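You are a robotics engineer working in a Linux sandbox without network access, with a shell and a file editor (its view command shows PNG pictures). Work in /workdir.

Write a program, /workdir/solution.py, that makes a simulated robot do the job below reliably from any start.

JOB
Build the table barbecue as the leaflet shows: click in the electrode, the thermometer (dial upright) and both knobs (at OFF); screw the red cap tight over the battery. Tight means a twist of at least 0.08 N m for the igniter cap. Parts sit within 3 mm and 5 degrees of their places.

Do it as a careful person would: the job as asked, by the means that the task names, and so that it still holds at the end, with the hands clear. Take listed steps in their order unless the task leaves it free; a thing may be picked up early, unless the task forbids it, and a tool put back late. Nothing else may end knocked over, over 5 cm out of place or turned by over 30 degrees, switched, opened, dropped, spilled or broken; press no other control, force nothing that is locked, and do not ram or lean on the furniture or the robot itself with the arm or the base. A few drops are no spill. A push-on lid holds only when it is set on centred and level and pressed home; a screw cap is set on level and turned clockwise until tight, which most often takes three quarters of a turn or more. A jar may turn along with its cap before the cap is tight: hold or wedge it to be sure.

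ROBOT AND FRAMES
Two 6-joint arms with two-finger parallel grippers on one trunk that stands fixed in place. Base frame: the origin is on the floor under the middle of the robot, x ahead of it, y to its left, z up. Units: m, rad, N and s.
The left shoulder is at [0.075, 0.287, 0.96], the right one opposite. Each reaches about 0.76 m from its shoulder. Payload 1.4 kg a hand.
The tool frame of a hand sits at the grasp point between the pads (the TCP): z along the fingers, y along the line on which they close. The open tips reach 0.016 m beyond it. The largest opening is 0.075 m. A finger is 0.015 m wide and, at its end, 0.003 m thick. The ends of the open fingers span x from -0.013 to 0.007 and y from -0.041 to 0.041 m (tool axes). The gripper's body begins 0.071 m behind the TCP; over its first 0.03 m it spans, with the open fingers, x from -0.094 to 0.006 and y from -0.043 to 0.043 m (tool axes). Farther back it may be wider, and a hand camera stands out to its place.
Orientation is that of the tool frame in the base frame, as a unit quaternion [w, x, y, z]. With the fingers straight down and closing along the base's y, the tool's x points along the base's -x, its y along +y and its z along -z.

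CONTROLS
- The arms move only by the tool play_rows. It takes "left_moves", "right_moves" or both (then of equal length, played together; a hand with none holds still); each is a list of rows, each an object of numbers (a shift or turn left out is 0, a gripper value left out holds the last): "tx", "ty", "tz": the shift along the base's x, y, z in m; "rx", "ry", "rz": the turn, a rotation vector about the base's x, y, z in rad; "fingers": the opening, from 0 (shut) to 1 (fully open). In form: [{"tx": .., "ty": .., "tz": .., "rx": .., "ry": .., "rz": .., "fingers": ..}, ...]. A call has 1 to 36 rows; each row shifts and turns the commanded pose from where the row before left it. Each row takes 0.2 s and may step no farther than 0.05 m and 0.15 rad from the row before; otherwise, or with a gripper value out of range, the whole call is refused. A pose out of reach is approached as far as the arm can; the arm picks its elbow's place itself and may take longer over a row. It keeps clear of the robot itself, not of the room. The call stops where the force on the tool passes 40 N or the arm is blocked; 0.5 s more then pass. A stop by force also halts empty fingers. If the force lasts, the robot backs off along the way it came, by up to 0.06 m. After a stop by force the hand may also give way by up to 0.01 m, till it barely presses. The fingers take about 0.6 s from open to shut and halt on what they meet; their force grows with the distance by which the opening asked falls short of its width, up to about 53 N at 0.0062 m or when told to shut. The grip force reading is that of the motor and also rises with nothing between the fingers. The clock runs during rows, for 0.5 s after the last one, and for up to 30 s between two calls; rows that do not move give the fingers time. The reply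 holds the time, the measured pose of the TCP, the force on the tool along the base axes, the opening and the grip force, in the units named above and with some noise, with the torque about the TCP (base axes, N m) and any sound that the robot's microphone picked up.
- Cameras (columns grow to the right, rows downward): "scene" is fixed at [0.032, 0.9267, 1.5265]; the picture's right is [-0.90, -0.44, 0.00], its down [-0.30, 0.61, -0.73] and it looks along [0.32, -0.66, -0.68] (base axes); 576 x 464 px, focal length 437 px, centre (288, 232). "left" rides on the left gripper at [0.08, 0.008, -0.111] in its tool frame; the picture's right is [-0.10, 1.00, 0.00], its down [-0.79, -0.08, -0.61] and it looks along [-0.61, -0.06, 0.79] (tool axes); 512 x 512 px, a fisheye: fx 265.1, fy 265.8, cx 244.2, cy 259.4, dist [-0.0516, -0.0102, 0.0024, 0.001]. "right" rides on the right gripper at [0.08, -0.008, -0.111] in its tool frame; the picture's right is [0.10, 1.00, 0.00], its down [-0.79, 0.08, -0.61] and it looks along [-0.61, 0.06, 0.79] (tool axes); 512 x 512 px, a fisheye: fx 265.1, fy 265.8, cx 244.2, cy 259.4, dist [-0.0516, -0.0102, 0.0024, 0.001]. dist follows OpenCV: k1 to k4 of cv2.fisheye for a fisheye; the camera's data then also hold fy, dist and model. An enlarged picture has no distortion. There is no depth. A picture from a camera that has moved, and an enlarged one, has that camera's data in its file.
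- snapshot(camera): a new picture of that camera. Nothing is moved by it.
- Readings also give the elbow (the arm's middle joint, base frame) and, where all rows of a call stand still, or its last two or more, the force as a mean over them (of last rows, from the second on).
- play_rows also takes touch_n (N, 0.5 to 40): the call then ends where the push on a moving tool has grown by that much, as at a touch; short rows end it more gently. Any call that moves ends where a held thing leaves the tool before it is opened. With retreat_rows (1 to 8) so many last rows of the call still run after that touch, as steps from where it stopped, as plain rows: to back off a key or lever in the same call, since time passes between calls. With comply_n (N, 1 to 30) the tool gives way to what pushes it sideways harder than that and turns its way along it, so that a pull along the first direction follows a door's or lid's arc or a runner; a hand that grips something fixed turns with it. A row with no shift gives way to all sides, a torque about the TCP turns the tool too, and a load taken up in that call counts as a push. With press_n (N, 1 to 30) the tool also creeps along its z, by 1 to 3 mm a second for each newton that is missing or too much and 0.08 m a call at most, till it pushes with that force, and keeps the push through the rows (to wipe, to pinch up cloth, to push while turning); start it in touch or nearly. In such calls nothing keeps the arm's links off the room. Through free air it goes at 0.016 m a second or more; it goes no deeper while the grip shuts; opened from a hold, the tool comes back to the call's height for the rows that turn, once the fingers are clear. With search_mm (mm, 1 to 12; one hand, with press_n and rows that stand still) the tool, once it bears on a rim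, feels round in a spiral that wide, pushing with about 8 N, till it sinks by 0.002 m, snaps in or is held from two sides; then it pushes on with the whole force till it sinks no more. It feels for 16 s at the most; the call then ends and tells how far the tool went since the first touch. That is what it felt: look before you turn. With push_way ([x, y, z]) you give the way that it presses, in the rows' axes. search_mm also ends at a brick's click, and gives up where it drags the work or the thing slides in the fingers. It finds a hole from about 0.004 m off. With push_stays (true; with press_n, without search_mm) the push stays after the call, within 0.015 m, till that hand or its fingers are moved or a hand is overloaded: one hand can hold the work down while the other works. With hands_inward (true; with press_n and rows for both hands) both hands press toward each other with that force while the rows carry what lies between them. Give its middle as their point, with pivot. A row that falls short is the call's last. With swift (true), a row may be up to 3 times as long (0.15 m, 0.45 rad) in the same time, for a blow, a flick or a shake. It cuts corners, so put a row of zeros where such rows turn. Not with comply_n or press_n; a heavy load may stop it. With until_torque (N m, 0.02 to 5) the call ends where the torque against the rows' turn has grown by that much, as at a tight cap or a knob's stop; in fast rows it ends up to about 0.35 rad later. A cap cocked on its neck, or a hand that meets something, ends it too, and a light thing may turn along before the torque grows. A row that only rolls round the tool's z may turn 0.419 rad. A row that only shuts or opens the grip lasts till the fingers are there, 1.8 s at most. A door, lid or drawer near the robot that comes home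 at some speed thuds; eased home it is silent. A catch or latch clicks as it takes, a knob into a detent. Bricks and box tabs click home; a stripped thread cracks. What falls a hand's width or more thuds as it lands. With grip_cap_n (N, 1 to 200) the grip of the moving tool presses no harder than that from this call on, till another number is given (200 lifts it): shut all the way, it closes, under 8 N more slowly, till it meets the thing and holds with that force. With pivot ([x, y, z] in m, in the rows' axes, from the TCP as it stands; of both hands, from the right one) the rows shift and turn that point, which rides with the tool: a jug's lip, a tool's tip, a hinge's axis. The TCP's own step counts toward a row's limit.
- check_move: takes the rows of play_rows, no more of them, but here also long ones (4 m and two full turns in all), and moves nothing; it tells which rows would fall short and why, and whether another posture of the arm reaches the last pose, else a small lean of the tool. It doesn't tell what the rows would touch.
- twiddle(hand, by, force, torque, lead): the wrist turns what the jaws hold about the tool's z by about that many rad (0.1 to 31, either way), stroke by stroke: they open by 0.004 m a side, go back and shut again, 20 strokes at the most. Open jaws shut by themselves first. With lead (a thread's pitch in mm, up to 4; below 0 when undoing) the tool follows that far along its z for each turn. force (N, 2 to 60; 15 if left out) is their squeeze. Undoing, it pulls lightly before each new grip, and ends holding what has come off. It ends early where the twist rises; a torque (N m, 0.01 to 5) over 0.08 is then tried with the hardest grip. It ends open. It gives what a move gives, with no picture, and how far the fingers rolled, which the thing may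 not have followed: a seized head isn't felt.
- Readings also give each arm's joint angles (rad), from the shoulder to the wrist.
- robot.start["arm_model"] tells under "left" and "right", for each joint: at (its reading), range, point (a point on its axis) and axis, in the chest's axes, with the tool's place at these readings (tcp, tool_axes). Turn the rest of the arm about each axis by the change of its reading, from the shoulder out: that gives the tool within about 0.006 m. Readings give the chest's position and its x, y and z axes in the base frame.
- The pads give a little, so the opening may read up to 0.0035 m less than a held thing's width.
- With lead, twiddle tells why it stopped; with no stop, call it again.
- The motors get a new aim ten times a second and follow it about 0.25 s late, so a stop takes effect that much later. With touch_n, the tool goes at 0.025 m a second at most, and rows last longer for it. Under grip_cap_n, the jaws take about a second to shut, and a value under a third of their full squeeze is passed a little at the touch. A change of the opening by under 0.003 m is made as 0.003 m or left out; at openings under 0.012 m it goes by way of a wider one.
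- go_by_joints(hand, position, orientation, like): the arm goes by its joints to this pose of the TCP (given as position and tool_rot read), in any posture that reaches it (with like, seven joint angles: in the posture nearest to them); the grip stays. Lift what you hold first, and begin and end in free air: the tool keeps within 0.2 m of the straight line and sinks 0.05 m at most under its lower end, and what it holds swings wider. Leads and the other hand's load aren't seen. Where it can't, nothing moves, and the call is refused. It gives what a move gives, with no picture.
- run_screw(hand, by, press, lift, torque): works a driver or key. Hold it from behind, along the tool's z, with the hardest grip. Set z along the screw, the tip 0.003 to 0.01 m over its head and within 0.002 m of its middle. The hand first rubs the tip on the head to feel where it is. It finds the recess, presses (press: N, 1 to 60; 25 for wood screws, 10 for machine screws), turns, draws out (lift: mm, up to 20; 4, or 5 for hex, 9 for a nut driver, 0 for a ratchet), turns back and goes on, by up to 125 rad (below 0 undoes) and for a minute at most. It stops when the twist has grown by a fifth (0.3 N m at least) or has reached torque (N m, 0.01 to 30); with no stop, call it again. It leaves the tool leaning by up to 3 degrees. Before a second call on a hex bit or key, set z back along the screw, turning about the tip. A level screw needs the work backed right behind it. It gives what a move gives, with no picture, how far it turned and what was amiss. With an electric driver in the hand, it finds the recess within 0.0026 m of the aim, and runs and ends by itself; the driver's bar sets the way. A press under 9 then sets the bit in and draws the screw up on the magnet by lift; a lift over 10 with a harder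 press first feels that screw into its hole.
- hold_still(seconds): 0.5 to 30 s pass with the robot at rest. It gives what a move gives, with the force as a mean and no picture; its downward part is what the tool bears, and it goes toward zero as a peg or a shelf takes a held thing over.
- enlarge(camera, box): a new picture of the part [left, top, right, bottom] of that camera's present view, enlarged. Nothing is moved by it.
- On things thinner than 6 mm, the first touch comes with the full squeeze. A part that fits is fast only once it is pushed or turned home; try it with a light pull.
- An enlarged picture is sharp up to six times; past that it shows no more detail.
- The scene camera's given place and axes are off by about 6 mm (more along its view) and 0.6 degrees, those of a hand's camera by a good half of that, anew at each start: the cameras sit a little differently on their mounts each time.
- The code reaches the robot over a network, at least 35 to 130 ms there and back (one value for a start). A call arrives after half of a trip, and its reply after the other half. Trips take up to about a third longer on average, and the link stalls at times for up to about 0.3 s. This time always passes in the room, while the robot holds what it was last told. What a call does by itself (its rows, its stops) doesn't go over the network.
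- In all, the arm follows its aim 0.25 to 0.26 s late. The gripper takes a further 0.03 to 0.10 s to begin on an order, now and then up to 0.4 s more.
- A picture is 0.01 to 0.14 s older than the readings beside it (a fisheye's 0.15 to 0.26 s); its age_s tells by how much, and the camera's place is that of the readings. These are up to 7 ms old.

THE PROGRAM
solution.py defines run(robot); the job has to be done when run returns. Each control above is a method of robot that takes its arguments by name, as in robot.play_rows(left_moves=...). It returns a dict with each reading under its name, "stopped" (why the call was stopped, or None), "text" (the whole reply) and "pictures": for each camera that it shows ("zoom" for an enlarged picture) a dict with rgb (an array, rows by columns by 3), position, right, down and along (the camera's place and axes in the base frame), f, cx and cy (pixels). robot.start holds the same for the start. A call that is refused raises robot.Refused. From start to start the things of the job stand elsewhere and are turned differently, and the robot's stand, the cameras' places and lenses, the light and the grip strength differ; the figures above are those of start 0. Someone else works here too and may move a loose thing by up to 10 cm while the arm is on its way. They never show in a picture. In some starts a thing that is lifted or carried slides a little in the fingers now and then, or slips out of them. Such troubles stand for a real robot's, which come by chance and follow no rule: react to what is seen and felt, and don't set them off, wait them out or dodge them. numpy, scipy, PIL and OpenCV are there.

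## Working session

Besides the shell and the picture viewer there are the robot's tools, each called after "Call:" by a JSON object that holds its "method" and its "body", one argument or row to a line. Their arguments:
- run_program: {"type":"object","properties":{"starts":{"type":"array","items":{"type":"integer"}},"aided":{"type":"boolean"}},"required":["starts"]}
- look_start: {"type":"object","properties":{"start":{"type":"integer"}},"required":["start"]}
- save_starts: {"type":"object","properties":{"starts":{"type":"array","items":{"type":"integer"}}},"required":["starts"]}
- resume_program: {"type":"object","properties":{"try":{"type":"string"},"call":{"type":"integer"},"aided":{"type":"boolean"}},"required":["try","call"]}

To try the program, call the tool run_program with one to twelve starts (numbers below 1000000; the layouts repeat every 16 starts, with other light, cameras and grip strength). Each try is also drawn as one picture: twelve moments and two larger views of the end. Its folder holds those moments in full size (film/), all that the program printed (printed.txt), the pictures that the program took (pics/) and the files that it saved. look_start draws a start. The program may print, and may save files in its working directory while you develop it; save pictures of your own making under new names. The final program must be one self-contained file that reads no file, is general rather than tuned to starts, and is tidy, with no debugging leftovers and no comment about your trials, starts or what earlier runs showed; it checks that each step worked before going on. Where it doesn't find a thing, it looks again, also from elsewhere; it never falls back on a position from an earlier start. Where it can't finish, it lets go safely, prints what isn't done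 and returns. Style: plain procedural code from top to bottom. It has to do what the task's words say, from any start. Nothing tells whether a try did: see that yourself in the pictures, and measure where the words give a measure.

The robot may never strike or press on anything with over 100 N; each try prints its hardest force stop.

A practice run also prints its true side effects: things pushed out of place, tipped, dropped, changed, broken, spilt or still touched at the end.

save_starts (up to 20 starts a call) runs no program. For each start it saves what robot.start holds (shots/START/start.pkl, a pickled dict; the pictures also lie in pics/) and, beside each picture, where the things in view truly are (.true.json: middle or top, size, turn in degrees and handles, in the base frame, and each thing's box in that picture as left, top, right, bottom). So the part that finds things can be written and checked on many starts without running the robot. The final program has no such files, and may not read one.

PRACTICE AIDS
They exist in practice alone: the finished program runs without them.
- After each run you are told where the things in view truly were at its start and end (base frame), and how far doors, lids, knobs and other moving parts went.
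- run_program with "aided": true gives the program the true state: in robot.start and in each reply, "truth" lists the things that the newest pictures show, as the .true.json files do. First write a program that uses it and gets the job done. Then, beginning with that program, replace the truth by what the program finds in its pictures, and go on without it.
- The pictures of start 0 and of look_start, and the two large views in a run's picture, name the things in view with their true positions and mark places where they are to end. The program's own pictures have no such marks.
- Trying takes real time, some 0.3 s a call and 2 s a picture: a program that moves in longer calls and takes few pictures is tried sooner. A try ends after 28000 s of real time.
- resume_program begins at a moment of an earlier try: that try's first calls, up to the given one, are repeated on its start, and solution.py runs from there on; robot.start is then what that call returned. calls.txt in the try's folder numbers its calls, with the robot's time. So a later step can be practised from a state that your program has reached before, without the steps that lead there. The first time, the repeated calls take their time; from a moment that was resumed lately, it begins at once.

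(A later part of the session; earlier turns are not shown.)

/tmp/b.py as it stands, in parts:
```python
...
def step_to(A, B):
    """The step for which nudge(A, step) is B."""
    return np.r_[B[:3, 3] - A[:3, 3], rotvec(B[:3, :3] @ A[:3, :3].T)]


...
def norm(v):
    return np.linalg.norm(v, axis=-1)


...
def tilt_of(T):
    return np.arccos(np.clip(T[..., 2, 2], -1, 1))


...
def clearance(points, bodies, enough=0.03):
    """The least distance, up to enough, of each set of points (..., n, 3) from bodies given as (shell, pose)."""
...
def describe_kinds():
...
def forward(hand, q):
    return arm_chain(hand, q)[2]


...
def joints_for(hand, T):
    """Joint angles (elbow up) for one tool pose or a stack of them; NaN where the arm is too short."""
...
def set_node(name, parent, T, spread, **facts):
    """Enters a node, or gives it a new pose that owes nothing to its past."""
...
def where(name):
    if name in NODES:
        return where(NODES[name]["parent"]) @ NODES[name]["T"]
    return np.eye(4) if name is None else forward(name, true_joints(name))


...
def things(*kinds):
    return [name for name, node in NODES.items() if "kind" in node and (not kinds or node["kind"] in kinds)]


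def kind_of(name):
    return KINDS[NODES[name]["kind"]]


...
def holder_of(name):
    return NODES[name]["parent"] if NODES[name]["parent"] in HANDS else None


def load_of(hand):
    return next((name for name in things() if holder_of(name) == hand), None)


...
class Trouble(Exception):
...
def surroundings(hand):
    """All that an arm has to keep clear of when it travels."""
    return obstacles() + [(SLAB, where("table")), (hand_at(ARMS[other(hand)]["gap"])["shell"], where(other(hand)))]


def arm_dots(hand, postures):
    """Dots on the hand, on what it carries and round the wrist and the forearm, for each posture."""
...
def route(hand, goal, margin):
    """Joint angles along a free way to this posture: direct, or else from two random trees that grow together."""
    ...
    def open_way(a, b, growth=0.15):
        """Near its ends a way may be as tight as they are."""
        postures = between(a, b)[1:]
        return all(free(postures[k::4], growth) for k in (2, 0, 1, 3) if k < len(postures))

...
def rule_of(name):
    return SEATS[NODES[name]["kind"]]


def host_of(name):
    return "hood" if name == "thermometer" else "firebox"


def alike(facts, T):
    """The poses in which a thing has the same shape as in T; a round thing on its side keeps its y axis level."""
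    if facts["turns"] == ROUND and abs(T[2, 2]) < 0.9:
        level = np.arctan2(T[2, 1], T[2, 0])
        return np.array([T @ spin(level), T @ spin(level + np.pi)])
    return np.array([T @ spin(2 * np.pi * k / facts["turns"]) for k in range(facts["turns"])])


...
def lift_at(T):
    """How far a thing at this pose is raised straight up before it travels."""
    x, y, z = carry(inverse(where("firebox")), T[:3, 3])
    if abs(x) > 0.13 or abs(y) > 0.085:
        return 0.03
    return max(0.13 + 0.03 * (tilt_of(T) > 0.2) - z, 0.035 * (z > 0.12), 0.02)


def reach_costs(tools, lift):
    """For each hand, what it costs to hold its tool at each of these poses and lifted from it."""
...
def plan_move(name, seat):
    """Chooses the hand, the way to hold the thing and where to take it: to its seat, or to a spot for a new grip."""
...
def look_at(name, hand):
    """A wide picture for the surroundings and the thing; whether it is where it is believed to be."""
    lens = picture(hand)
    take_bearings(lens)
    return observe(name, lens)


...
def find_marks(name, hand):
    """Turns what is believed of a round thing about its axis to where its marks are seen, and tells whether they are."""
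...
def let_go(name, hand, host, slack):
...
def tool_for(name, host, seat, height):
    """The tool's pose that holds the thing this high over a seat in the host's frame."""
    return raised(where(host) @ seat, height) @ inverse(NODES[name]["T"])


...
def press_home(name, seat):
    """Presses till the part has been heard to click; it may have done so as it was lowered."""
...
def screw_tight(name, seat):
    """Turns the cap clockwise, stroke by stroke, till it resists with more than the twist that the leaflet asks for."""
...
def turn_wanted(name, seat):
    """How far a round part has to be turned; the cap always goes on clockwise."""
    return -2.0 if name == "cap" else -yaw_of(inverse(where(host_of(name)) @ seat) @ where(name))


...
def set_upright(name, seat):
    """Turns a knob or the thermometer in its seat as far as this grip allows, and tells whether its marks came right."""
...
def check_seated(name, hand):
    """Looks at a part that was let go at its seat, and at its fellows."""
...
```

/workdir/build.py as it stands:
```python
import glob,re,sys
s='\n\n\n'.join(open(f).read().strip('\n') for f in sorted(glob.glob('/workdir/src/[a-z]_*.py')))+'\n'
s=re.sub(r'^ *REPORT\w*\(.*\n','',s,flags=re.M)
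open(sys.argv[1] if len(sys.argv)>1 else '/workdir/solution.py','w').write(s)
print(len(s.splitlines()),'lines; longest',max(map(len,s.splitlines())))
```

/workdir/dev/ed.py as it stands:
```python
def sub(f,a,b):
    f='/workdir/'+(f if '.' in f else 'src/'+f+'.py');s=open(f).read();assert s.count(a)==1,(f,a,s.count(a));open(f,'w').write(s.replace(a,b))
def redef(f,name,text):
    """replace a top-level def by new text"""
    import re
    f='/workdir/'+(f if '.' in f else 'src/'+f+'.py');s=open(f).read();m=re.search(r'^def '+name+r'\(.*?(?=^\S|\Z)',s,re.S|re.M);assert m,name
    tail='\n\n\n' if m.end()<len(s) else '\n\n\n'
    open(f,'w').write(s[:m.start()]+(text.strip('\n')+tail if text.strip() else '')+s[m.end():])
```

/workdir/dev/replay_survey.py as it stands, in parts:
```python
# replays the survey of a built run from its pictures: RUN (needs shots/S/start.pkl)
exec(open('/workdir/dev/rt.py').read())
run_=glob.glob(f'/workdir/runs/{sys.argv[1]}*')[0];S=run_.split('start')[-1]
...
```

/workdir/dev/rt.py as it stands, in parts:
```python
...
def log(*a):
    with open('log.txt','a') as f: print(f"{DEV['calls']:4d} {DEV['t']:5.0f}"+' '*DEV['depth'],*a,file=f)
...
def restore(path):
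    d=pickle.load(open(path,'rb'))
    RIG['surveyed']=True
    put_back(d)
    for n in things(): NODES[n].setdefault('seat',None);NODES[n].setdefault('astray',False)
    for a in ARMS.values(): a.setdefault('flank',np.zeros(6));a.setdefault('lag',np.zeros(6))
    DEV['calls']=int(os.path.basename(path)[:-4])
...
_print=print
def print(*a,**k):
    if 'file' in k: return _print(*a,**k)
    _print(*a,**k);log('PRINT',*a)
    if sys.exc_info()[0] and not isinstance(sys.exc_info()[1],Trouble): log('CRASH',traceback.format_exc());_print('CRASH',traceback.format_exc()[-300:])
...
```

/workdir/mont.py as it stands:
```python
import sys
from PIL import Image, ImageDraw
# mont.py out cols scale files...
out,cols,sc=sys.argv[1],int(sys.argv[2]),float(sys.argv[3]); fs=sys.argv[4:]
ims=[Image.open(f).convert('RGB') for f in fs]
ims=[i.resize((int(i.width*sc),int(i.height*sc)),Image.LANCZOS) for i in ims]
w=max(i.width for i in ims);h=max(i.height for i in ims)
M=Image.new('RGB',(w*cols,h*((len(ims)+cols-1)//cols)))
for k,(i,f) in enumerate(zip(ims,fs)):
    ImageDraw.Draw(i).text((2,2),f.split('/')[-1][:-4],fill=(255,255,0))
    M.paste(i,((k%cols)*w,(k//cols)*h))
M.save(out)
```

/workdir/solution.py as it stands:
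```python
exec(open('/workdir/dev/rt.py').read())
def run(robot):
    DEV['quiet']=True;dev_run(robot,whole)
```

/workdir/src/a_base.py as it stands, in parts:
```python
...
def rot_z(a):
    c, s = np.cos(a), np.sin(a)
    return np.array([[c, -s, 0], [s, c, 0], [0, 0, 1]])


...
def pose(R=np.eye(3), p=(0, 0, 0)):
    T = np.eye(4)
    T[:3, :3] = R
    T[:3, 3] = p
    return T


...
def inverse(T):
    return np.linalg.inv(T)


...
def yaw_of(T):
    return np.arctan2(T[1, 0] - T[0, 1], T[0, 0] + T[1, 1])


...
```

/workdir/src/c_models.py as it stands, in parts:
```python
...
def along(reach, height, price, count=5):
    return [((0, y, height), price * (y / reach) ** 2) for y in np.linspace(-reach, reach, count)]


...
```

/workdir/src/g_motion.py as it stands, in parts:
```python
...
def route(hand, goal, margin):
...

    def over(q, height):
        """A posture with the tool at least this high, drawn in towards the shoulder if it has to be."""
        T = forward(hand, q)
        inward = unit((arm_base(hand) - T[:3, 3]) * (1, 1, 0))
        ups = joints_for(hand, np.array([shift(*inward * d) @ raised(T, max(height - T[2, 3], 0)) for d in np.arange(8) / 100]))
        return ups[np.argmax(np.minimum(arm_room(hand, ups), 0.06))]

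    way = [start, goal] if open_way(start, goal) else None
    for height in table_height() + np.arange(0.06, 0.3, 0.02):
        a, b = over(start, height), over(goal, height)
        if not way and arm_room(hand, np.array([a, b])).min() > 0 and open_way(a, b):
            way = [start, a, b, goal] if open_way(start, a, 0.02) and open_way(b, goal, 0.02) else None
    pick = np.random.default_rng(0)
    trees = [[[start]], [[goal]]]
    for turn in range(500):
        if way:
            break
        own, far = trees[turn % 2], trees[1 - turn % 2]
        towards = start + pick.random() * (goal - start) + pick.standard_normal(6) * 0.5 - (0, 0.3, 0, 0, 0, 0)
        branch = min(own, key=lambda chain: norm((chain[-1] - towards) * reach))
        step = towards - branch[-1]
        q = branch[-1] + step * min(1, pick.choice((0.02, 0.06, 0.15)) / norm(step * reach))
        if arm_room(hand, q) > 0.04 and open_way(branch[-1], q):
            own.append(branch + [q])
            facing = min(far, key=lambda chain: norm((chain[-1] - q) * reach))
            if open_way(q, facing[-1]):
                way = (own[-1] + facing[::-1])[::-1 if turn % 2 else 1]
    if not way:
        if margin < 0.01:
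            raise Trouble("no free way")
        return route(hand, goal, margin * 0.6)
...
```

```bash
cd /workdir; python - <<'EOF'
exec(open('/workdir/dev/ed.py').read())
redef('m_job','make_fast','''
def make_fast(name, seat, release):
    """Turns and presses home the held part, which stands in its seat, and lets go; tells whether it is done.

    A knob that has clicked is not turned any more, as its valve would go along. The cap and the thermometer are left
    standing where one grip is not enough or something goes wrong."""
    hand, host = holder_of(name), host_of(name)
    try:
        turnable = name == "thermometer" or NODES[name]["kind"] == "knob" and "snap" not in RIG["heard"]
        done = not turnable or set_upright(name, seat)
        if done and rule_of(name)["press"]:
            press_home(name, seat)
        if name == "cap":
            screw_tight(name, release)
    except Trouble:
        if name in STARTED and name in things():
            let_go(name, hand, host, 7 * MM)
        raise
    let_go(name, hand, host, 7 * MM)
    if done and name == "thermometer" and find_marks(name, hand):
        done = abs(turn_wanted(name, seat)) < 4 * DEG
    if done:
        rest = min(alike(kind_of(name), seat), key=lambda T: norm(step_to(T, seat if name in STARTED else release)[3:]))
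        set_node(name, host, rest, IN_SEAT, wander=3 * SEATED, seat=seat)
        RIG["daring"] = 0.0
    if rule_of(name)["press"] or name == "cap":
        look_at(name, hand)
    else:
        check_seated(name, hand)
    return done
''')
EOF
sed -n 195,247p src/c_models.py; for s in 116 120 121; do n=$(grep -n "PRINT" runs/062_start$s/log.txt | head -1 | cut -d: -f1); echo == $s; sed -n "$((n-16)),$((n+12))p" runs/062_start$s/log.txt | cut -c1-150; done
```

```text
def lying(tilt, height, middle=0):
    return raised(pose(rot_y(tilt * DEG)), height * MM) @ shift(0, 0, -middle * MM)


def along(reach, height, price, count=5):
    return [((0, y, height), price * (y / reach) ** 2) for y in np.linspace(-reach, reach, count)]


# where a thing can be pinched whichever way up it lies: the points, the axis of the jaws (None: across a round
# thing), the width and how far the fingertips pass the point
PINCHES = {"electrode": [([((0, 0, 12), 0)], None, 12, 4.6)],
           "battery": [([((0, 0, 25), 0)], None, 14, 5.5), ([((0, 0, 25), 2)], 2, 50, 5)],
           "cap": [([((0, 0, 12), 0)], None, 30, 7), ([((0, 0, 12), 1)], 2, 24, 7)],
           "knob": [([((0, 0, 15), 0)], None, 31, 7), ([((0, 0, 12), 1)], 2, 24, 7)],
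           "thermometer": [([((0, 0, 30), 0)], None, 40, 4.8)],
           "cup": [(along(34, 13, 0.5), 0, 55, 6), ([((x, y, 11), 0) for x in (-26, 26) for y in (-15, 0, 15)], 2, 22.6, 6)],
           "burner": [(along(22, 4.8, 0.6), 0, 19.8, 3.6), (along(22, 10.6, 0.6), 2, 21.2, 5)],
           "tent": [(along(60, 5, 1.5), 0, 50, 3.5), ([((0, y, 2.5), 1) for y in range(-60, 61, 30)], 0, 50, 2)]}
ROUND = 24
LEANS, AROUND, ALONG, ACROSS = range(-40, 51, 5), range(0, 360, 15), (0, 180), (90, 270)
KINDS = {}


def describe_kinds():
    upright = np.eye(4)
    dial = [((0, 0, 30), 0)]
    handle = [((x, 12.4, 98), (x / 15) ** 2) for x in (-10, 0, 10)]
    KINDS.update(
        firebox=kind(firebox_pieces()), stand=kind(stand_pieces()), rack=kind(rack_pieces()),
        electrode=part(electrode_pieces(), ROUND, grips([((0, 0, 14), 0)], [0], LEANS, 7, 12)
                       + grips([((0, 0, 12), 0)], ALONG, LEANS, 4.6, 12, 90), 12, 30, (upright, lying(90, 6, 12))),
        cup=part(cup_pieces(), 2, grips(along(24, 16, 0.5), [90], LEANS, 8, 55)
                 + grips([((0, 48.5, 16), 0)], ALONG, LEANS, 6, 1, price=2), 14, 6),
        burner=part(burner_pieces(), 1, grips(along(22, 4.8, 0.6), ACROSS, LEANS, 3.6, 19.8), 14, 30),
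        tent=part(tent_pieces(), 2, grips(along(68, 6, 4.1, 11), [90], LEANS, 4.8, 50), 14, 25),
        grate=part(grate_pieces(), 2, grips(along(10, 8, 1) + [((x, 0, 8), 3) for x in (-48.4, 48.4)], [90], LEANS, 6.5, 27.6),
                   15, 50),
        knob=part(knob_pieces(), 1, grips([((0, 0, 16), 0)], AROUND, range(-40, 41, 10), 7, 30), 14, 50),
        battery=part(battery_pieces(), ROUND, grips([((0, 0, 44), 0)], [0], range(-40, 66, 5), 5.5, 14)
                     + grips([((0, 0, 30), 0)], ALONG, LEANS, 5.5, 14, 90), 16, 25, (upright, lying(90, 7, 25))),
        cap=part(cap_pieces(), ROUND, grips([((0, 0, 16), 0)], [0], LEANS, 8, 30), 14, 20),
        hood=part(hood_pieces(), 1, grips(handle, ALONG, range(-60, 61, 5), 12, 19.6)
                  + grips(handle, ALONG, LEANS, 12, 23, roll=40, price=2), 20, 50),
        thermometer=part(thermometer_pieces(), ROUND, grips(dial, [0], range(-60, 76, 5), 6, 40)
                         + grips(dial, ALONG, range(-25, 16, 5), 7, 40, 90, price=1)
                         + grips(dial, [0], LEANS, 4.8, 40, 180), 14, 30,
                         (lying(52, 0.9), lying(90, 20, 30), lying(180, 36))))
    KINDS["grate"]["echoes"] = [shift(s * x, s * y, 0) for x, y in MM * np.array([(48.4, 0), (11.4, 0), (4.8, 0), (0, 6.4)])
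                                for s in (1, -1)]
    KINDS["tent"]["echoes"] = [shift(0, y * MM, 0) for y in (-18, -9, 9, 18)]


== 116
 641   935    > [ 0.5 -1.  -0.4] did [ 0.1 -0.9 -0.6] at [-0.6  0.5 -0. ] F [-0.3  0.1  1. ] 
 641   935  home_in 2 calls [-0.6  2.2  1.9] -> [-0.6  0.5 -0. ] rot [-0.   0.  -0.4]
 642   936    > [ 0.4 -0.3 -4. ] did [-0.5 -0.3 -5.1] at [-1.1  0.2  6.9] F [-2.1 -0.6  0.8] 
 643   938    > [ 0.7 -0.1 -4. ] did [ 2.4 -0.1 -5.9] at [1.3 0.  1. ] F [-3.1 -0.7  0.9] 
 644   939    > [-0.8 -0.  -1.5] w [-0.4  0.   0. ] did [-1.2 -0.5 -0.2] at [ 0.1 -0.5  0.9] F [3.7 0.6 3.2] 
 645   940    > [-0.   0.  -1.4] w [-0.3  0.   0. ] did [-0.2  0.1 -0.2] at [-0.1 -0.3  0.7] F [3.3 0.8 3.3] 
 646   941    > [0.  0.  0.5] did [ 0.2 -0.   0.1] at [ 0.2 -0.3  0.8] F [3.6 0.5 1.1] 
 646   941  lower 5 calls [-0.6  0.5 12. ] -> [ 0.2 -0.3  0.8] rot [ 0.3  0.8 -1. ]
 650   945  see grate 2 650 Z True 0.66 717 0.7 0.0 0.5 |0.1 0.6 0.4
 650   945  held 0.5 0.0 0.2 |0.1 0.1 -0.4
 650   945  friction [0.5 3.  1.3 3.2 4.2 5.9] [1.1 3.2 0.6 5.  4.2 4.5]
 650   945  SAVE took grate 2 real 812
 650   945 FEED_IN grate 2 roll 0
 650   945  TRAVEL left [573. 253. 918.] tilt 20
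 650   945   TROUBLE travel out of reach
 650   945  TROUBLE feed_in out of reach
 650   945 PRINT grate: out of reach
 650   945 RECOVER grate
 650   945  BACK_OFF left
 655   953  TRAVEL left [518. 214. 949.] tilt 11
 658   958  see firebox 658 W True 0.67 548 -1.2 1.0 -0.4 |0.1 0.2 0.0
 658   958  see stand 658 W True 0.58 70 0.3 1.3 -0.4 |0.0 0.0 0.2
 658   958  stand now [  0.9 -10.1] missing 0
 658   958  CHECK_LAYER tent
 659   958   see firebox 659 W True 0.66 549 0.1 0.0 -0.0 |0.0 -0.0 -0.0
 659   958   see tent 3 659 W True 0.82 149 -0.3 0.7 0.2 |-0.1 0.2 -0.1
 659   958 SET_DOWN grate 2 table [365. 430.  -0.]
 659   958  TRAVEL left [361. 430. 787.] tilt 20
 662   967  see firebox 662 W True 0.70 206 -3.1 -0.8 -1.7 |-0.1 0.6 -0.0
== 120
1108  1639  home_in 0 calls [-0.1 -2.2  2.6] -> [-0.1 -2.2  2.6] rot [-0.2 -0.6  0.1]
1110  1642  see hood 1110 W True 0.56 185 0.4 -0.7 -0.4 |0.1 0.0 -0.2
1110  1642  home_in 0 calls [-0.1 -0.9 -0.2] -> [-0.1 -0.9 -0.2] rot [-0.5 -0.  -0.3]
1111  1644    > [ 2.6  0.5 -3. ] did [ 3.4  1.5 -2.7] at [-4.3  0.7  6.3] F [-3.1 -1.9  0.7] 
1112  1645    > [ 2.2 -0.4 -3.3] did [ 2.3 -1.1 -3.4] at [-2.  -0.4  2.9] F [-3.3 -1.8  0.4] 
1113  1646    > [ 2.4  0.2 -3.2] w [-0.4  0.   0. ] did [ 2.8  0.1 -3.2] at [ 0.7 -0.3 -0.3] F [-3.6 -2.1  0.6] 
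1113  1646  lower 3 calls [-7.8 -0.8  9. ] -> [ 0.7 -0.3 -0.3] rot [-0.6 -0.1 -0.5]
1117  1650  see hood 1117 W True 0.54 172 -0.1 -0.1 -0.2 |0.0 0.3 0.2
1117  1650  held -0.5 0.3 -0.6 |-0.3 -0.8 -0.1
1117  1650  friction [1.2 2.  0.2 4.3 2.8 4.1] [0.8 3.1 0.5 5.  4.2 4.5]
1117  1650  SAVE took hood real 1371
1117  1650 FEED_IN hood roll 0
1117  1650  TRAVEL left [ 574.  200. 1002.] tilt 40
1121  1660  see hood 1121 W False 0.30 159 0.0 0.0 0.0 |-0.0 0.0 0.0
1121  1660  SEAT hood believed 6.2 64.7 64.8 |37.9 -0.5 -0.8  true [ 7.  28.4 10. ] tilt 38 yaw -1
1121  1660  TROUBLE feed_in out of reach
1121  1660 PRINT hood: out of reach
1121  1660 RECOVER hood
1121  1660  BACK_OFF left
1123  1665 SET_DOWN hood table [415. 530.   0.]
1123  1665  TRAVEL left [427. 530. 881.] tilt 4
1127  1680  see hood 1127 W True 0.70 194 0.4 0.2 -0.5 |0.0 -0.3 0.0
1128  1682    > [-10.6  -2.5  -5.5] w [ 0.   1.5 -0. ] did [-7.6 -0.3 -4.1] at [3.6 2.4 1.7] F [ 1.1  0.7 -4.5] 
1129  1683    > [-3.4 -2.2 -1.6] did [-7.  -3.6 -4.3] at [-3.4 -1.2 -2.6] F [ 0.4  0.6 -5.5] 
1129  1683  home_in 2 calls [11.1  2.7  5.7] -> [-3.4 -1.2 -2.6] rot [-0.1 -0.1  0.1]
1131  1686    > [-1.6 -0.9 -2. ] did [-1.7 -1.1 -3.6] at [ 0.9  0.5 12.7] F [-1.7 -0.9 -4.6] 
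1132  1688    > [-0.6 -0.3 -2. ] did [ 0.9  1.1 -0.1] at [ 1.9  1.6 12.6] F [-3.2 -2.1 -5.1] 
1133  1689    > [-0. -0. -2.] did [-0.3 -0.2 -1.7] at [ 1.6  1.4 10.8] F [-2.5 -1.8 -4.9] 
1134  1690    > [-0.8 -0.9 -2. ] did [ 0.2 -0.1 -2.1] at [1.8 1.4 8.7] F [-0.2 -0.1 -4.3] 
== 121
 721  1026    > [-1.   0.4 -2.5] did [-1.1  0.5 -1.4] at [ 0.7 -0.2 23.8] F [-3.1  1.2 -4.6] 
 722  1027    > [-0.4  0.1 -2.5] did [ 0.2 -1.  -0.9] at [ 0.9 -1.2 22.9] F [ 0.5 -1.4 -1.1] 
 723  1028    > [-0.   0.  -2.5] did [-0.4  0.5 -2.6] at [ 0.5 -0.7 20.3] F [-0.6 -0.9 -0.6] 
 724  1029    > [-0.3  0.4 -2.5] did [-0.1 -0.2 -2.1] at [ 0.4 -0.9 18.2] F [-0.4 -1.2 -0.3] 
 725  1030    > [-0.2  0.5 -2.5] w [-0.6  0.   0. ] did [-0.5  0.1 -3.9] at [-0.1 -0.8 14.3] F [-3.9  0.2 -1.1] 
 726  1032    > [ 0.1  0.5 -2.5] w [-0.6  0.   0. ] did [ 0.2  0.1 -0.2] at [ 0.1 -0.8 14.1] F [ 0.5 -1.7  2.6] 
 727  1033    > [-0.   0.  -2.5] w [-0.6  0.   0. ] did [0.7 0.2 0.7] at [ 0.8 -0.6 14.8] F [ 5.8 -3.2  9.9] 
 728  1034    > [0.  0.  3.4] did [-1.2  1.  -0.3] at [-0.5  0.5 14.5] F [ 5.2 -2.4 -0.1] 
 728  1034  lower 9 calls [-0.   0.1 26.9] -> [-0.5  0.5 14.5] rot [ 0.2  0.7 -0.4]
 729  1034  see firebox 729 W True 0.60 356 -1.0 0.1 -0.3 |-0.0 0.2 -0.1
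 729  1034  see grate 2 729 W True 0.50 791 1.1 -0.1 -0.0 |-0.5 -7.8 0.1
 729  1034  SEAT grate 2 believed -0.4 1.4 10.8 |7.2 0.2 -0.1  true [0.4 0.9 0.5] tilt 7 yaw -180
 731  1038  see firebox 731 W True 0.64 351 -1.2 -0.2 -0.2 |-0.0 0.2 0.0
 731  1038  see grate 2 731 W True 0.61 800 0.0 0.0 -0.0 |0.1 0.0 0.0
 731  1038  SEAT grate 2 believed -1.4 1.5 29.0 |6.7 0.4 -0.1  true [-0.5  1.  19.5] tilt 7 yaw -180
 731  1038  TROUBLE feed_in it has swung too far in the fingers
 731  1038 PRINT grate: it has swung too far in the fingers
 731  1038 RECOVER grate
 731  1038  BACK_OFF left
 733  1043  TRAVEL left [437. 201. 985.] tilt 6
 735  1045  see firebox 735 W True 0.57 345 0.8 -0.1 0.2 |0.0 -0.1 -0.2
 735  1045  see stand 735 W True 0.67 68 1.0 4.0 0.0 |0.0 0.0 0.1
 735  1045  stand now [-1.3 -7.7] missing 0
 735  1045  CHECK_LAYER grate
 736  1045   see firebox 736 W True 0.57 345 0.0 0.1 -0.1 |0.0 0.0 -0.0
 736  1045 SET_DOWN grate 2 table [265. -45.   0.]
 736  1045  TRAVEL left [265. -47. 787.] tilt 9
 739  1058  see grate 2 739 W True 0.63 765 -0.0 -0.1 0.0 |0.1 0.0 0.0
 739  1058  home_in 0 calls [-1.6  2.2 -0.8] -> [-1.6  2.2 -0.8] rot [0.7 0.2 0. ]
```

```bash
cd /workdir; sed -n "/TAKE hood/,\$p" runs/062_start120/log.txt | grep -v " > " | cut -c1-150 | head -80; python - <<'EOF'
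import pickle,numpy as np
np.set_printoptions(precision=1,suppress=True,linewidth=200)
for c,n,k,r in pickle.load(open('/workdir/runs/062_start120/rec.pkl','rb')):
    if 1113<=c<=1127 and n=='play_rows':
        rows=k['left_moves'] if 'left_moves' in k else k['right_moves']
        tot=np.array([[x.get(a,0) for a in('tx','ty','tz','rx','ry','rz')] for x in rows]).sum(0)*np.r_[1000,1000,1000,57.3,57.3,57.3]
        print(c,len(rows),tot,{a:b for a,b in k.items() if 'moves' not in a},'|',np.array(r['left_position'])*1000,'F',r['left_force'],'T',r['left_wrist_torque'],'g',r['left_finger_gap'],r.get('heard'),r['stopped'])
EOF
python mont.py v/a.png 3 0.8 runs/062_start120/ov/1117.png runs/062_start120/ov/1121.png runs/062_start120/ov/1127.png
```

```text
1102  1627 TAKE hood left cost 2.0
1102  1627  TRAVEL left [587. 511. 871.] tilt 40
1107  1639  see hood 1107 W True 0.54 203 -0.3 0.7 -0.6 |0.0 0.2 0.1
1108  1639  see hood 1108 W True 0.56 203 0.1 0.2 -0.3 |-0.0 0.1 0.0
1108  1639  home_in 0 calls [-0.1 -2.2  2.6] -> [-0.1 -2.2  2.6] rot [-0.2 -0.6  0.1]
1110  1642  see hood 1110 W True 0.56 185 0.4 -0.7 -0.4 |0.1 0.0 -0.2
1110  1642  home_in 0 calls [-0.1 -0.9 -0.2] -> [-0.1 -0.9 -0.2] rot [-0.5 -0.  -0.3]
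1113  1646  lower 3 calls [-7.8 -0.8  9. ] -> [ 0.7 -0.3 -0.3] rot [-0.6 -0.1 -0.5]
1117  1650  see hood 1117 W True 0.54 172 -0.1 -0.1 -0.2 |0.0 0.3 0.2
1117  1650  held -0.5 0.3 -0.6 |-0.3 -0.8 -0.1
1117  1650  friction [1.2 2.  0.2 4.3 2.8 4.1] [0.8 3.1 0.5 5.  4.2 4.5]
1117  1650  SAVE took hood real 1371
1117  1650 FEED_IN hood roll 0
1117  1650  TRAVEL left [ 574.  200. 1002.] tilt 40
1121  1660  see hood 1121 W False 0.30 159 0.0 0.0 0.0 |-0.0 0.0 0.0
1121  1660  SEAT hood believed 6.2 64.7 64.8 |37.9 -0.5 -0.8  true [ 7.  28.4 10. ] tilt 38 yaw -1
1121  1660  TROUBLE feed_in out of reach
1121  1660 PRINT hood: out of reach
1121  1660 RECOVER hood
1121  1660  BACK_OFF left
1123  1665 SET_DOWN hood table [415. 530.   0.]
1123  1665  TRAVEL left [427. 530. 881.] tilt 4
1127  1680  see hood 1127 W True 0.70 194 0.4 0.2 -0.5 |0.0 -0.3 0.0
1129  1683  home_in 2 calls [11.1  2.7  5.7] -> [-3.4 -1.2 -2.6] rot [-0.1 -0.1  0.1]
1137  1694  lower 7 calls [ 2.7  1.6 16.3] -> [1.8 0.4 7.5] rot [ 0.1 -0.1  0.2]
1137  1694  LET_GO hood
1141  1698  see hood 1141 W True 0.72 205 -0.2 0.2 -0.7 |-0.1 0.3 0.0
1142  1698  see hood 1142 W True 0.72 205 -0.1 0.1 -0.3 |-0.0 0.1 0.0
1142  1698  friction [1.1 2.7 2.1 4.3 2.8 4.1] [0.8 3.1 0.5 5.  4.2 4.5]
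1142  1698  SAVE down hood real 1407
1142  1698 TAKE hood left cost 2.0
1142  1698  TRAVEL left [408. 532. 872.] tilt 40
1147  1711  see hood 1147 W True 0.60 213 -0.5 0.5 -0.2 |0.2 0.1 -0.2
1148  1711  see hood 1148 W True 0.58 215 0.1 -0.0 0.1 |0.1 0.0 -0.0
1148  1711  home_in 0 calls [-0.9 -0.7 -0.7] -> [-0.9 -0.7 -0.7] rot [-0.2 -0.1 -0.2]
1150  1713  see hood 1150 W True 0.61 203 -0.9 -0.3 -0.5 |0.0 0.2 -0.0
1153  1716  home_in 3 calls [2.7 0.9 1.4] -> [ 0.4 -0.2  0.6] rot [-0.3 -0.2  0.2]
1156  1720  lower 3 calls [-7.  -2.2  9.8] -> [-2.1 -0.3 -1.2] rot [-0.6  0.6  0. ]
1160  1725  see hood 1160 W True 0.60 185 0.5 0.0 0.0 |0.2 -0.5 0.2
1160  1725  held 0.2 0.4 0.9 |-0.5 0.5 -0.1
1160  1725  friction [1.3 2.3 0.9 4.3 2.8 4.1] [0.8 3.1 0.5 5.  4.2 4.5]
1160  1725  SAVE took hood real 1419
1160  1725 FEED_IN hood roll 0
1160  1725  TRAVEL left [ 574.  207. 1003.] tilt 39
1163  1732  see hood 1163 W True 0.62 191 12.5 -0.2 -3.2 |0.1 -6.3 0.2
1163  1732  SEAT hood believed -3.5 13.9 50.9 |6.2 0.7 -0.9  true [-2.4  5.5 41. ] tilt 6 yaw -2
1165  1734  see hood 1165 W True 0.62 192 0.1 0.1 0.1 |0.0 -0.1 0.0
1165  1734  SEAT hood believed -4.7 1.5 25.7 |0.7 0.8 0.7  true [-3.5 -1.4 26. ] tilt 0 yaw 0
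1166  1736  home_in 1 calls [1.5 4.7 2.7] -> [-0.7  0.3  0.1] rot [-0.3  0.   0.1]
1167  1736  see hood 1167 W True 0.62 192 0.0 0.0 0.1 |-0.0 -0.0 0.0
1167  1736  SEAT hood believed -0.3 -0.7 23.2 |0.0 -0.3 0.1  true [ 0.5 -3.5 24. ] tilt 0 yaw -1
1167  1736  home_in 0 calls [-0.7  0.3  0.2] -> [-0.7  0.3  0.2] rot [-0.3 -0.   0.1]
1169  1738  see hood 1169 W True 0.61 192 -0.0 0.0 0.0 |-0.0 0.0 0.0
1169  1738  SEAT hood believed 1.5 -1.3 16.3 |0.0 -0.3 -0.2  true [ 0.5 -3.5 17. ] tilt 0 yaw -1
1172  1742  home_in 3 calls [-1.3 -1.5  1.3] -> [ 1.4 -1.6 -0.3] rot [-0.1  0.  -0.4]
1173  1742  see hood 1173 W True 0.61 191 -0.0 0.0 -0.0 |0.0 0.0 -0.0
1173  1742  SEAT hood believed 1.6 1.3 14.7 |-0.0 -0.1 -0.4  true [ 0.5 -1.5 16. ] tilt 0 yaw -1
1176  1746  home_in 3 calls [ 1.4 -1.6 -0.3] -> [ 1.1 -1.7  1.1] rot [-0.2 -0.3 -0.5]
1177  1746  see hood 1177 W True 0.62 191 0.0 0.0 -0.0 |0.0 -0.0 0.0
1177  1746  SEAT hood believed 1.7 1.1 16.1 |0.3 -0.1 -0.5  true [ 0.5 -1.5 17. ] tilt 0 yaw -1
1180  1750  home_in 3 calls [ 1.1 -1.7  1. ] -> [ 1.2 -2.1  1.8] rot [-0.5 -0.4  0.1]
1181  1750  see hood 1181 W True 0.63 191 0.0 -0.0 -0.0 |0.0 -0.0 0.0
1181  1750  SEAT hood believed 2.1 1.2 16.8 |0.4 -0.5 0.2  true [ 0.5 -1.5 17. ] tilt 0 yaw 0
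1183  1753  home_in 2 calls [ 1.2 -2.1  1.8] -> [ 0.3 -0.1  0.9] rot [-0.5 -0.3  0.4]
1193  1765  lower 10 calls [ 0.3 -0.1 19.9] -> [1.1 0.1 2.9] rot [-0.1 -0.2  0.4]
1194  1765  see hood 1194 W True 0.60 193 0.1 0.0 -0.0 |0.0 -0.1 -0.0
1194  1765  SEAT hood believed -0.1 1.2 -1.1 |0.3 -0.1 0.4  true [-0.5 -1.5 -0. ] tilt 0 yaw 0
1194  1765 MAKE_FAST hood
1194  1765  LET_GO hood
1197  1770  CHECK_SEATED hood
1197  1770   CHECK_LAYER hood
1198  1770    see hood 1198 W True 0.59 204 3.6 0.3 1.9 |-0.0 -0.8 -0.0
1199  1770    see hood 1199 W True 0.60 205 0.1 -0.1 -0.3 |0.0 -0.1 -0.0
1199  1770  SEAT hood believed -0.2 1.1 -0.1 |0.4 0.0 -0.1  true [-0.4  1.5 -0. ] tilt 0 yaw 0
1199  1770  friction [0.5 2.2 1.1 4.3 2.8 4.8] [0.8 3.1 0.5 5.  4.2 4.5]
1199  1770  SAVE put hood real 1454
1199  1770 TRAVEL right [367.  18. 928.] tilt 6
1199  1770  TRAVEL left [220. 480. 970.] tilt 0
1199  1770   home_in 0 calls [-0. -0. -0.] -> [-0. -0. -0.] rot [0. 0. 0.]
1205  1788 see firebox 1205 W True 0.60 117 0.6 -1.0 -0.4 |-0.1 -0.0 -0.1
1113 3 [ 2.4  0.3 -3.2  0.1 -0.2 -0.1] {} | [605.  509.7 842.8] F [-3.6, -1.9, 0.3] T [-0.02, -0.01, -0.03] g 0.0426 None None
1114 2 [0. 0. 0. 0. 0. 0.] {'grip_cap_n': 50} | [604.4 510.2 841.9] F [0.7, 0.5, 1.5] T [-0.02, 0.46, -0.15] g 0.0265 None None
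1115 5 [-2.  -1.2 22.1 -0.2  0.4 -0. ] {} | [597.3 508.6 849.5] F [0.4, -0.1, -6.5] T [0.05, -0.17, 0.01] g 0.0265 None None
1116 5 [ 7.7 -0.5 26.  -0.2 -2.8 -0.7] {} | [603.1 511.4 871. ] F [0.0, -0.5, -6.4] T [0.02, -0.07, 0.03] g 0.0265 None None
1118 5 [-45.8  40.2  52.8  -2.7   2.4  11.6] {} | [559.4 549.  928.2] F [2.8, 1.6, -6.2] T [0.04, -0.11, -0.04] g 0.0265 None None
1119 11 [-12.8 -68.1 157.4 -28.5 -10.3  13.8] {} | [ 549.4  486.7 1082.1] F [3.1, 2.0, -3.7] T [0.21, -0.01, 0.01] g 0.0265 None None
1120 17 [  23.9 -289.6  -75.9   30.2    3.   -26.2] {} | [ 567.2  192.5 1010.1] F [2.2, 0.0, -2.2] T [-0.17, 0.23, -0.06] g 0.0198 None None
1122 3 [-2.8  0.4 17.9  0.1  0.8 -0. ] {} | [ 564.1  193.2 1023.2] F [-1.3, 0.5, -7.3] T [-0.09, 0.11, 0.0] g 0.0198 None None
1123 3 [ 0.3 -0.  16.6  0.1  0.4  0. ] {} | [ 564.6  193.9 1044.1] F [-4.2, 0.0, -7.8] T [-0.05, 0.09, -0.01] g 0.0198 None None
1124 6 [  5.5  55.8  82.3   7.3  -9.1 -14.8] {} | [ 571.3  253.2 1124.8] F [-4.0, -0.2, -9.2] T [0.0, 0.11, 0.05] g 0.0198 None None
1125 24 [-190.9  364.8 -140.7  -20.2   21.1   64.5] {} | [383.1 611.2 992.1] F [1.2, 2.1, -3.5] T [-0.01, 0.04, -0.05] g 0.0198 None None
1126 15 [  40.3  -85.3 -108.4   -7.7   18.1  -35.6] {} | [429.6 530.  889.7] F [-1.8, -1.7, -4.9] T [-0.02, -0.08, 0.01] g 0.0198 None None
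```

View /workdir/v/a.png

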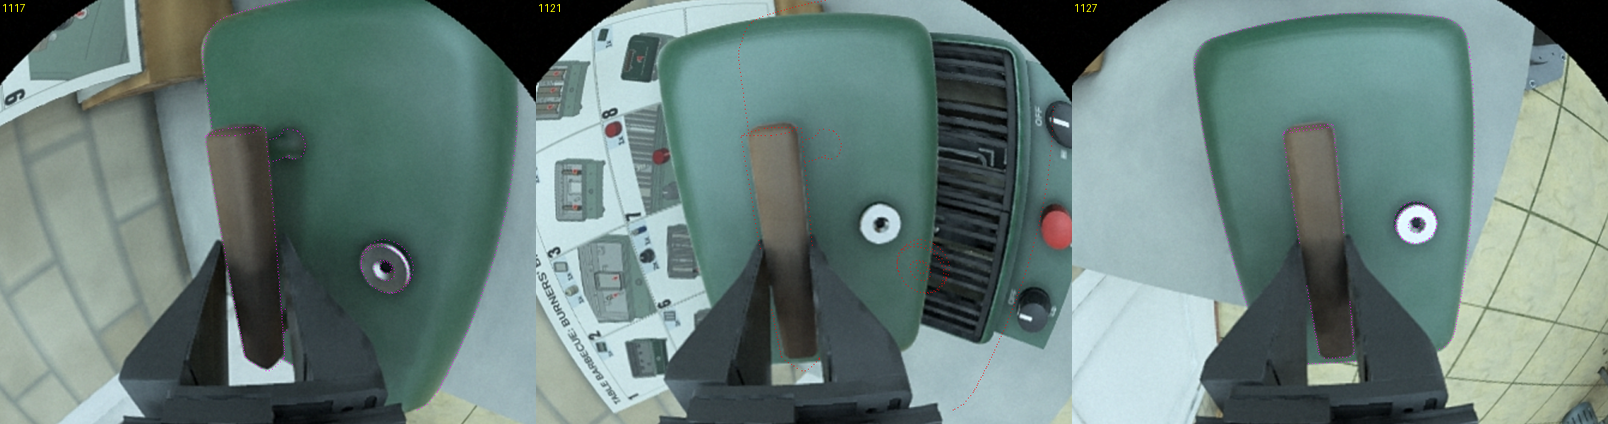

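```bash
cd /workdir; cat > dev/t106.py <<'EOF'
# re-plans the hood's route from each 'took hood' state and prints the largest tilt on the way
exec(open('/workdir/dev/rt.py').read())
describe_kinds();log=lambda *a:None
import re
for d in sorted(glob.glob('/workdir/runs/05[1-6]*')+glob.glob('/workdir/runs/06*')):
    if not os.path.exists(d+'/log.txt'): continue
    for m in re.finditer(r'^ *(\d+) +\d+ +SAVE took hood',open(d+'/log.txt').read(),re.M):
        restore(f'{d}/st/{m[1]}.pkl');RIG.setdefault('daring',0.);h=holder_of('hood');seat=SEATS['hood']['seats'][0]
        plan=plan_move('hood',seat)
        if not plan['seated']: _print(d[14:],m[1],'to spot');continue
        lift=max(lift_at(where('firebox')@seat),.023)
        above=np.array([tool_for('hood','firebox',seat,lift+e) for e in(.03,.02,.01,0)])
        aim=above[np.argmin(reach_costs(above,0)[HANDS.index(h)]+np.arange(4))];t=time.time()
        try: legs=route(h,joints_for(h,aim),.035)
        except Trouble as e: _print(d[14:],m[1],e);continue
        q=np.vstack(legs);R=np.array([forward(h,a)@NODES['hood']['T'] for a in q])
        _print(d[14:],m[1],h,'w %.0f'%(NODES['hood']['width']*1e3),'legs',len(legs),'tilt %.0f roll %.0f'%(tilt_of(R).max()/DEG,abs(np.arcsin(R[:,2,1])).max()/DEG),'room %.0f'%(1e3*np.median(clearance(arm_dots(h,q),surroundings(h),.1))),'min %.0f'%(1e3*clearance(arm_dots(h,q[5:-5]),surroundings(h),.1).min()),'%.1fs'%(time.time()-t))
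EOF
OMP_NUM_THREADS=1 timeout 550 python dev/t106.py
```

```text
051_start60 1217 left w 23 legs 2 tilt 3 roll 3 room 40 min 25 0.2s
051_start70 1223 left w 20 legs 4 tilt 34 roll 27 room 45 min 27 0.6s
051_start71 1118 left w 23 legs 3 tilt 5 roll 3 room 46 min 34 0.5s
051_start72 1120 left w 23 legs 3 tilt 13 roll 7 room 50 min 27 0.3s
052_start73 1182 left w 23 legs 3 tilt 5 roll 4 room 46 min 28 1.2s
052_start79 1088 left w 23 legs 4 tilt 18 roll 5 room 44 min 25 0.3s
052_start80 1346 to spot
052_start80 1378 left w 23 legs 3 tilt 22 roll 17 room 68 min 36 0.6s
052_start81 1209 to spot
052_start81 1241 left w 23 legs 3 tilt 7 roll 7 room 49 min 40 0.2s
053_start82 1257 left w 23 legs 2 tilt 2 roll 2 room 43 min 28 0.2s
053_start83 1346 to spot
053_start83 1379 left w 23 legs 4 tilt 32 roll 22 room 47 min 36 0.3s
053_start84 1459 to spot
053_start84 1490 left w 20 legs 3 tilt 19 roll 18 room 50 min 41 0.2s
053_start96 1239 to spot
053_start96 1271 left w 23 legs 5 tilt 27 roll 17 room 43 min 35 0.4s
061_start101 1230 left w 23 legs 4 tilt 45 roll 36 room 66 min 29 0.6s
061_start107 1106 left w 23 legs 5 tilt 24 roll 23 room 50 min 30 0.3s
061_start112 1519 to spot
061_start112 1554 left w 23 legs 2 tilt 4 roll 4 room 42 min 36 0.2s
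061_start115 1390 to spot
061_start115 1424 left w 23 legs 2 tilt 4 roll 4 room 42 min 35 0.2s
062_start113 1177 to spot
062_start113 1212 left w 23 legs 3 tilt 5 roll 4 room 51 min 45 0.1s
062_start116 1284 to spot
062_start116 1318 left w 20 legs 2 tilt 1 roll 0 room 41 min 38 0.1s
062_start118 1007 left w 20 legs 3 tilt 30 roll 16 room 50 min 34 0.9s
062_start120 1117 left w 23 legs 3 tilt 32 roll 4 room 46 min 29 0.4s
062_start120 1160 left w 23 legs 2 tilt 2 roll 2 room 43 min 42 0.1s
062_start121 1178 left w 23 legs 3 tilt 4 roll 3 room 46 min 25 0.5s
062_start125 1144 to spot
062_start125 1181 left w 20 legs 3 tilt 37 roll 36 room 59 min 41 0.4s
```

```bash
cd /workdir; python - <<'EOF'
exec(open('/workdir/dev/ed.py').read())
sub('g_motion','''    way = [start, goal] if open_way(start, goal) else None
''','''    def levelled(q):
        """The hood is carried level where that can be done, lest it roll between the pads."""
        T, end = forward(hand, q), forward(hand, goal)
        level = pose(rot_z(yaw_of(T @ inverse(end))) @ end[:3, :3], T[:3, 3])
        return joints_for(hand, level) if load_of(hand) == "hood" and margin > 0.02 else q

    way = [start, goal] if open_way(start, goal) else None
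''')
sub('g_motion','''        q = branch[-1] + step * min(1, pick.choice((0.02, 0.06, 0.15)) / norm(step * reach))
''','''        q = levelled(branch[-1] + step * min(1, pick.choice((0.02, 0.06, 0.15)) / norm(step * reach)))
''')
EOF
grep -n -A4 "^def yaw_of" src/a_base.py; OMP_NUM_THREADS=1 timeout 550 python dev/t106.py
```

```text
96:def yaw_of(T):
97-    return np.arctan2(T[1, 0] - T[0, 1], T[0, 0] + T[1, 1])
98-
99-
100-def tilt_of(T):
051_start60 1217 left w 23 legs 2 tilt 3 roll 3 room 40 min 25 0.1s
051_start70 1223 left w 20 legs 3 tilt 1 roll 1 room 50 min 31 0.8s
051_start71 1118 left w 23 legs 3 tilt 1 roll 1 room 55 min 31 0.4s
051_start72 1120 left w 23 legs 4 tilt 2 roll 2 room 44 min 30 0.4s
052_start73 1182 left w 23 legs 4 tilt 1 roll 1 room 44 min 29 0.6s
052_start79 1088 left w 23 legs 4 tilt 1 roll 1 room 50 min 22 0.4s
052_start80 1346 to spot
052_start80 1378 left w 23 legs 4 tilt 11 roll 11 room 79 min 36 1.1s
052_start81 1209 to spot
052_start81 1241 left w 23 legs 3 tilt 7 roll 7 room 49 min 40 0.1s
053_start82 1257 left w 23 legs 2 tilt 2 roll 2 room 43 min 28 0.1s
053_start83 1346 to spot
053_start83 1379 left w 23 legs 5 tilt 4 roll 3 room 48 min 32 0.6s
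053_start84 1459 to spot
053_start84 1490 left w 20 legs 3 tilt 2 roll 2 room 59 min 35 0.3s
053_start96 1239 to spot
053_start96 1271 left w 23 legs 2 tilt 9 roll 6 room 68 min 36 0.6s
061_start101 1230 left w 23 legs 4 tilt 1 roll 1 room 55 min 26 0.7s
061_start107 1106 left w 23 legs 3 tilt 1 roll 1 room 58 min 27 0.4s
061_start112 1519 to spot
061_start112 1554 left w 23 legs 2 tilt 4 roll 4 room 42 min 36 0.2s
061_start115 1390 to spot
061_start115 1424 left w 23 legs 2 tilt 4 roll 4 room 42 min 35 0.1s
062_start113 1177 to spot
062_start113 1212 left w 23 legs 3 tilt 5 roll 4 room 51 min 45 0.1s
062_start116 1284 to spot
062_start116 1318 left w 20 legs 2 tilt 1 roll 0 room 41 min 38 0.1s
062_start118 1007 left w 20 legs 3 tilt 1 roll 1 room 45 min 35 1.0s
062_start120 1117 left w 23 legs 4 tilt 2 roll 2 room 42 min 26 0.5s
062_start120 1160 left w 23 legs 2 tilt 2 roll 2 room 43 min 42 0.2s
062_start121 1178 left w 23 legs 4 tilt 1 roll 1 room 45 min 32 0.6s
062_start125 1144 to spot
062_start125 1181 left w 20 legs 3 tilt 2 roll 0 room 68 min 41 0.3s
```

```bash
cd /workdir; python build.py /tmp/b.py
```

```text
3087 lines; longest 142
```

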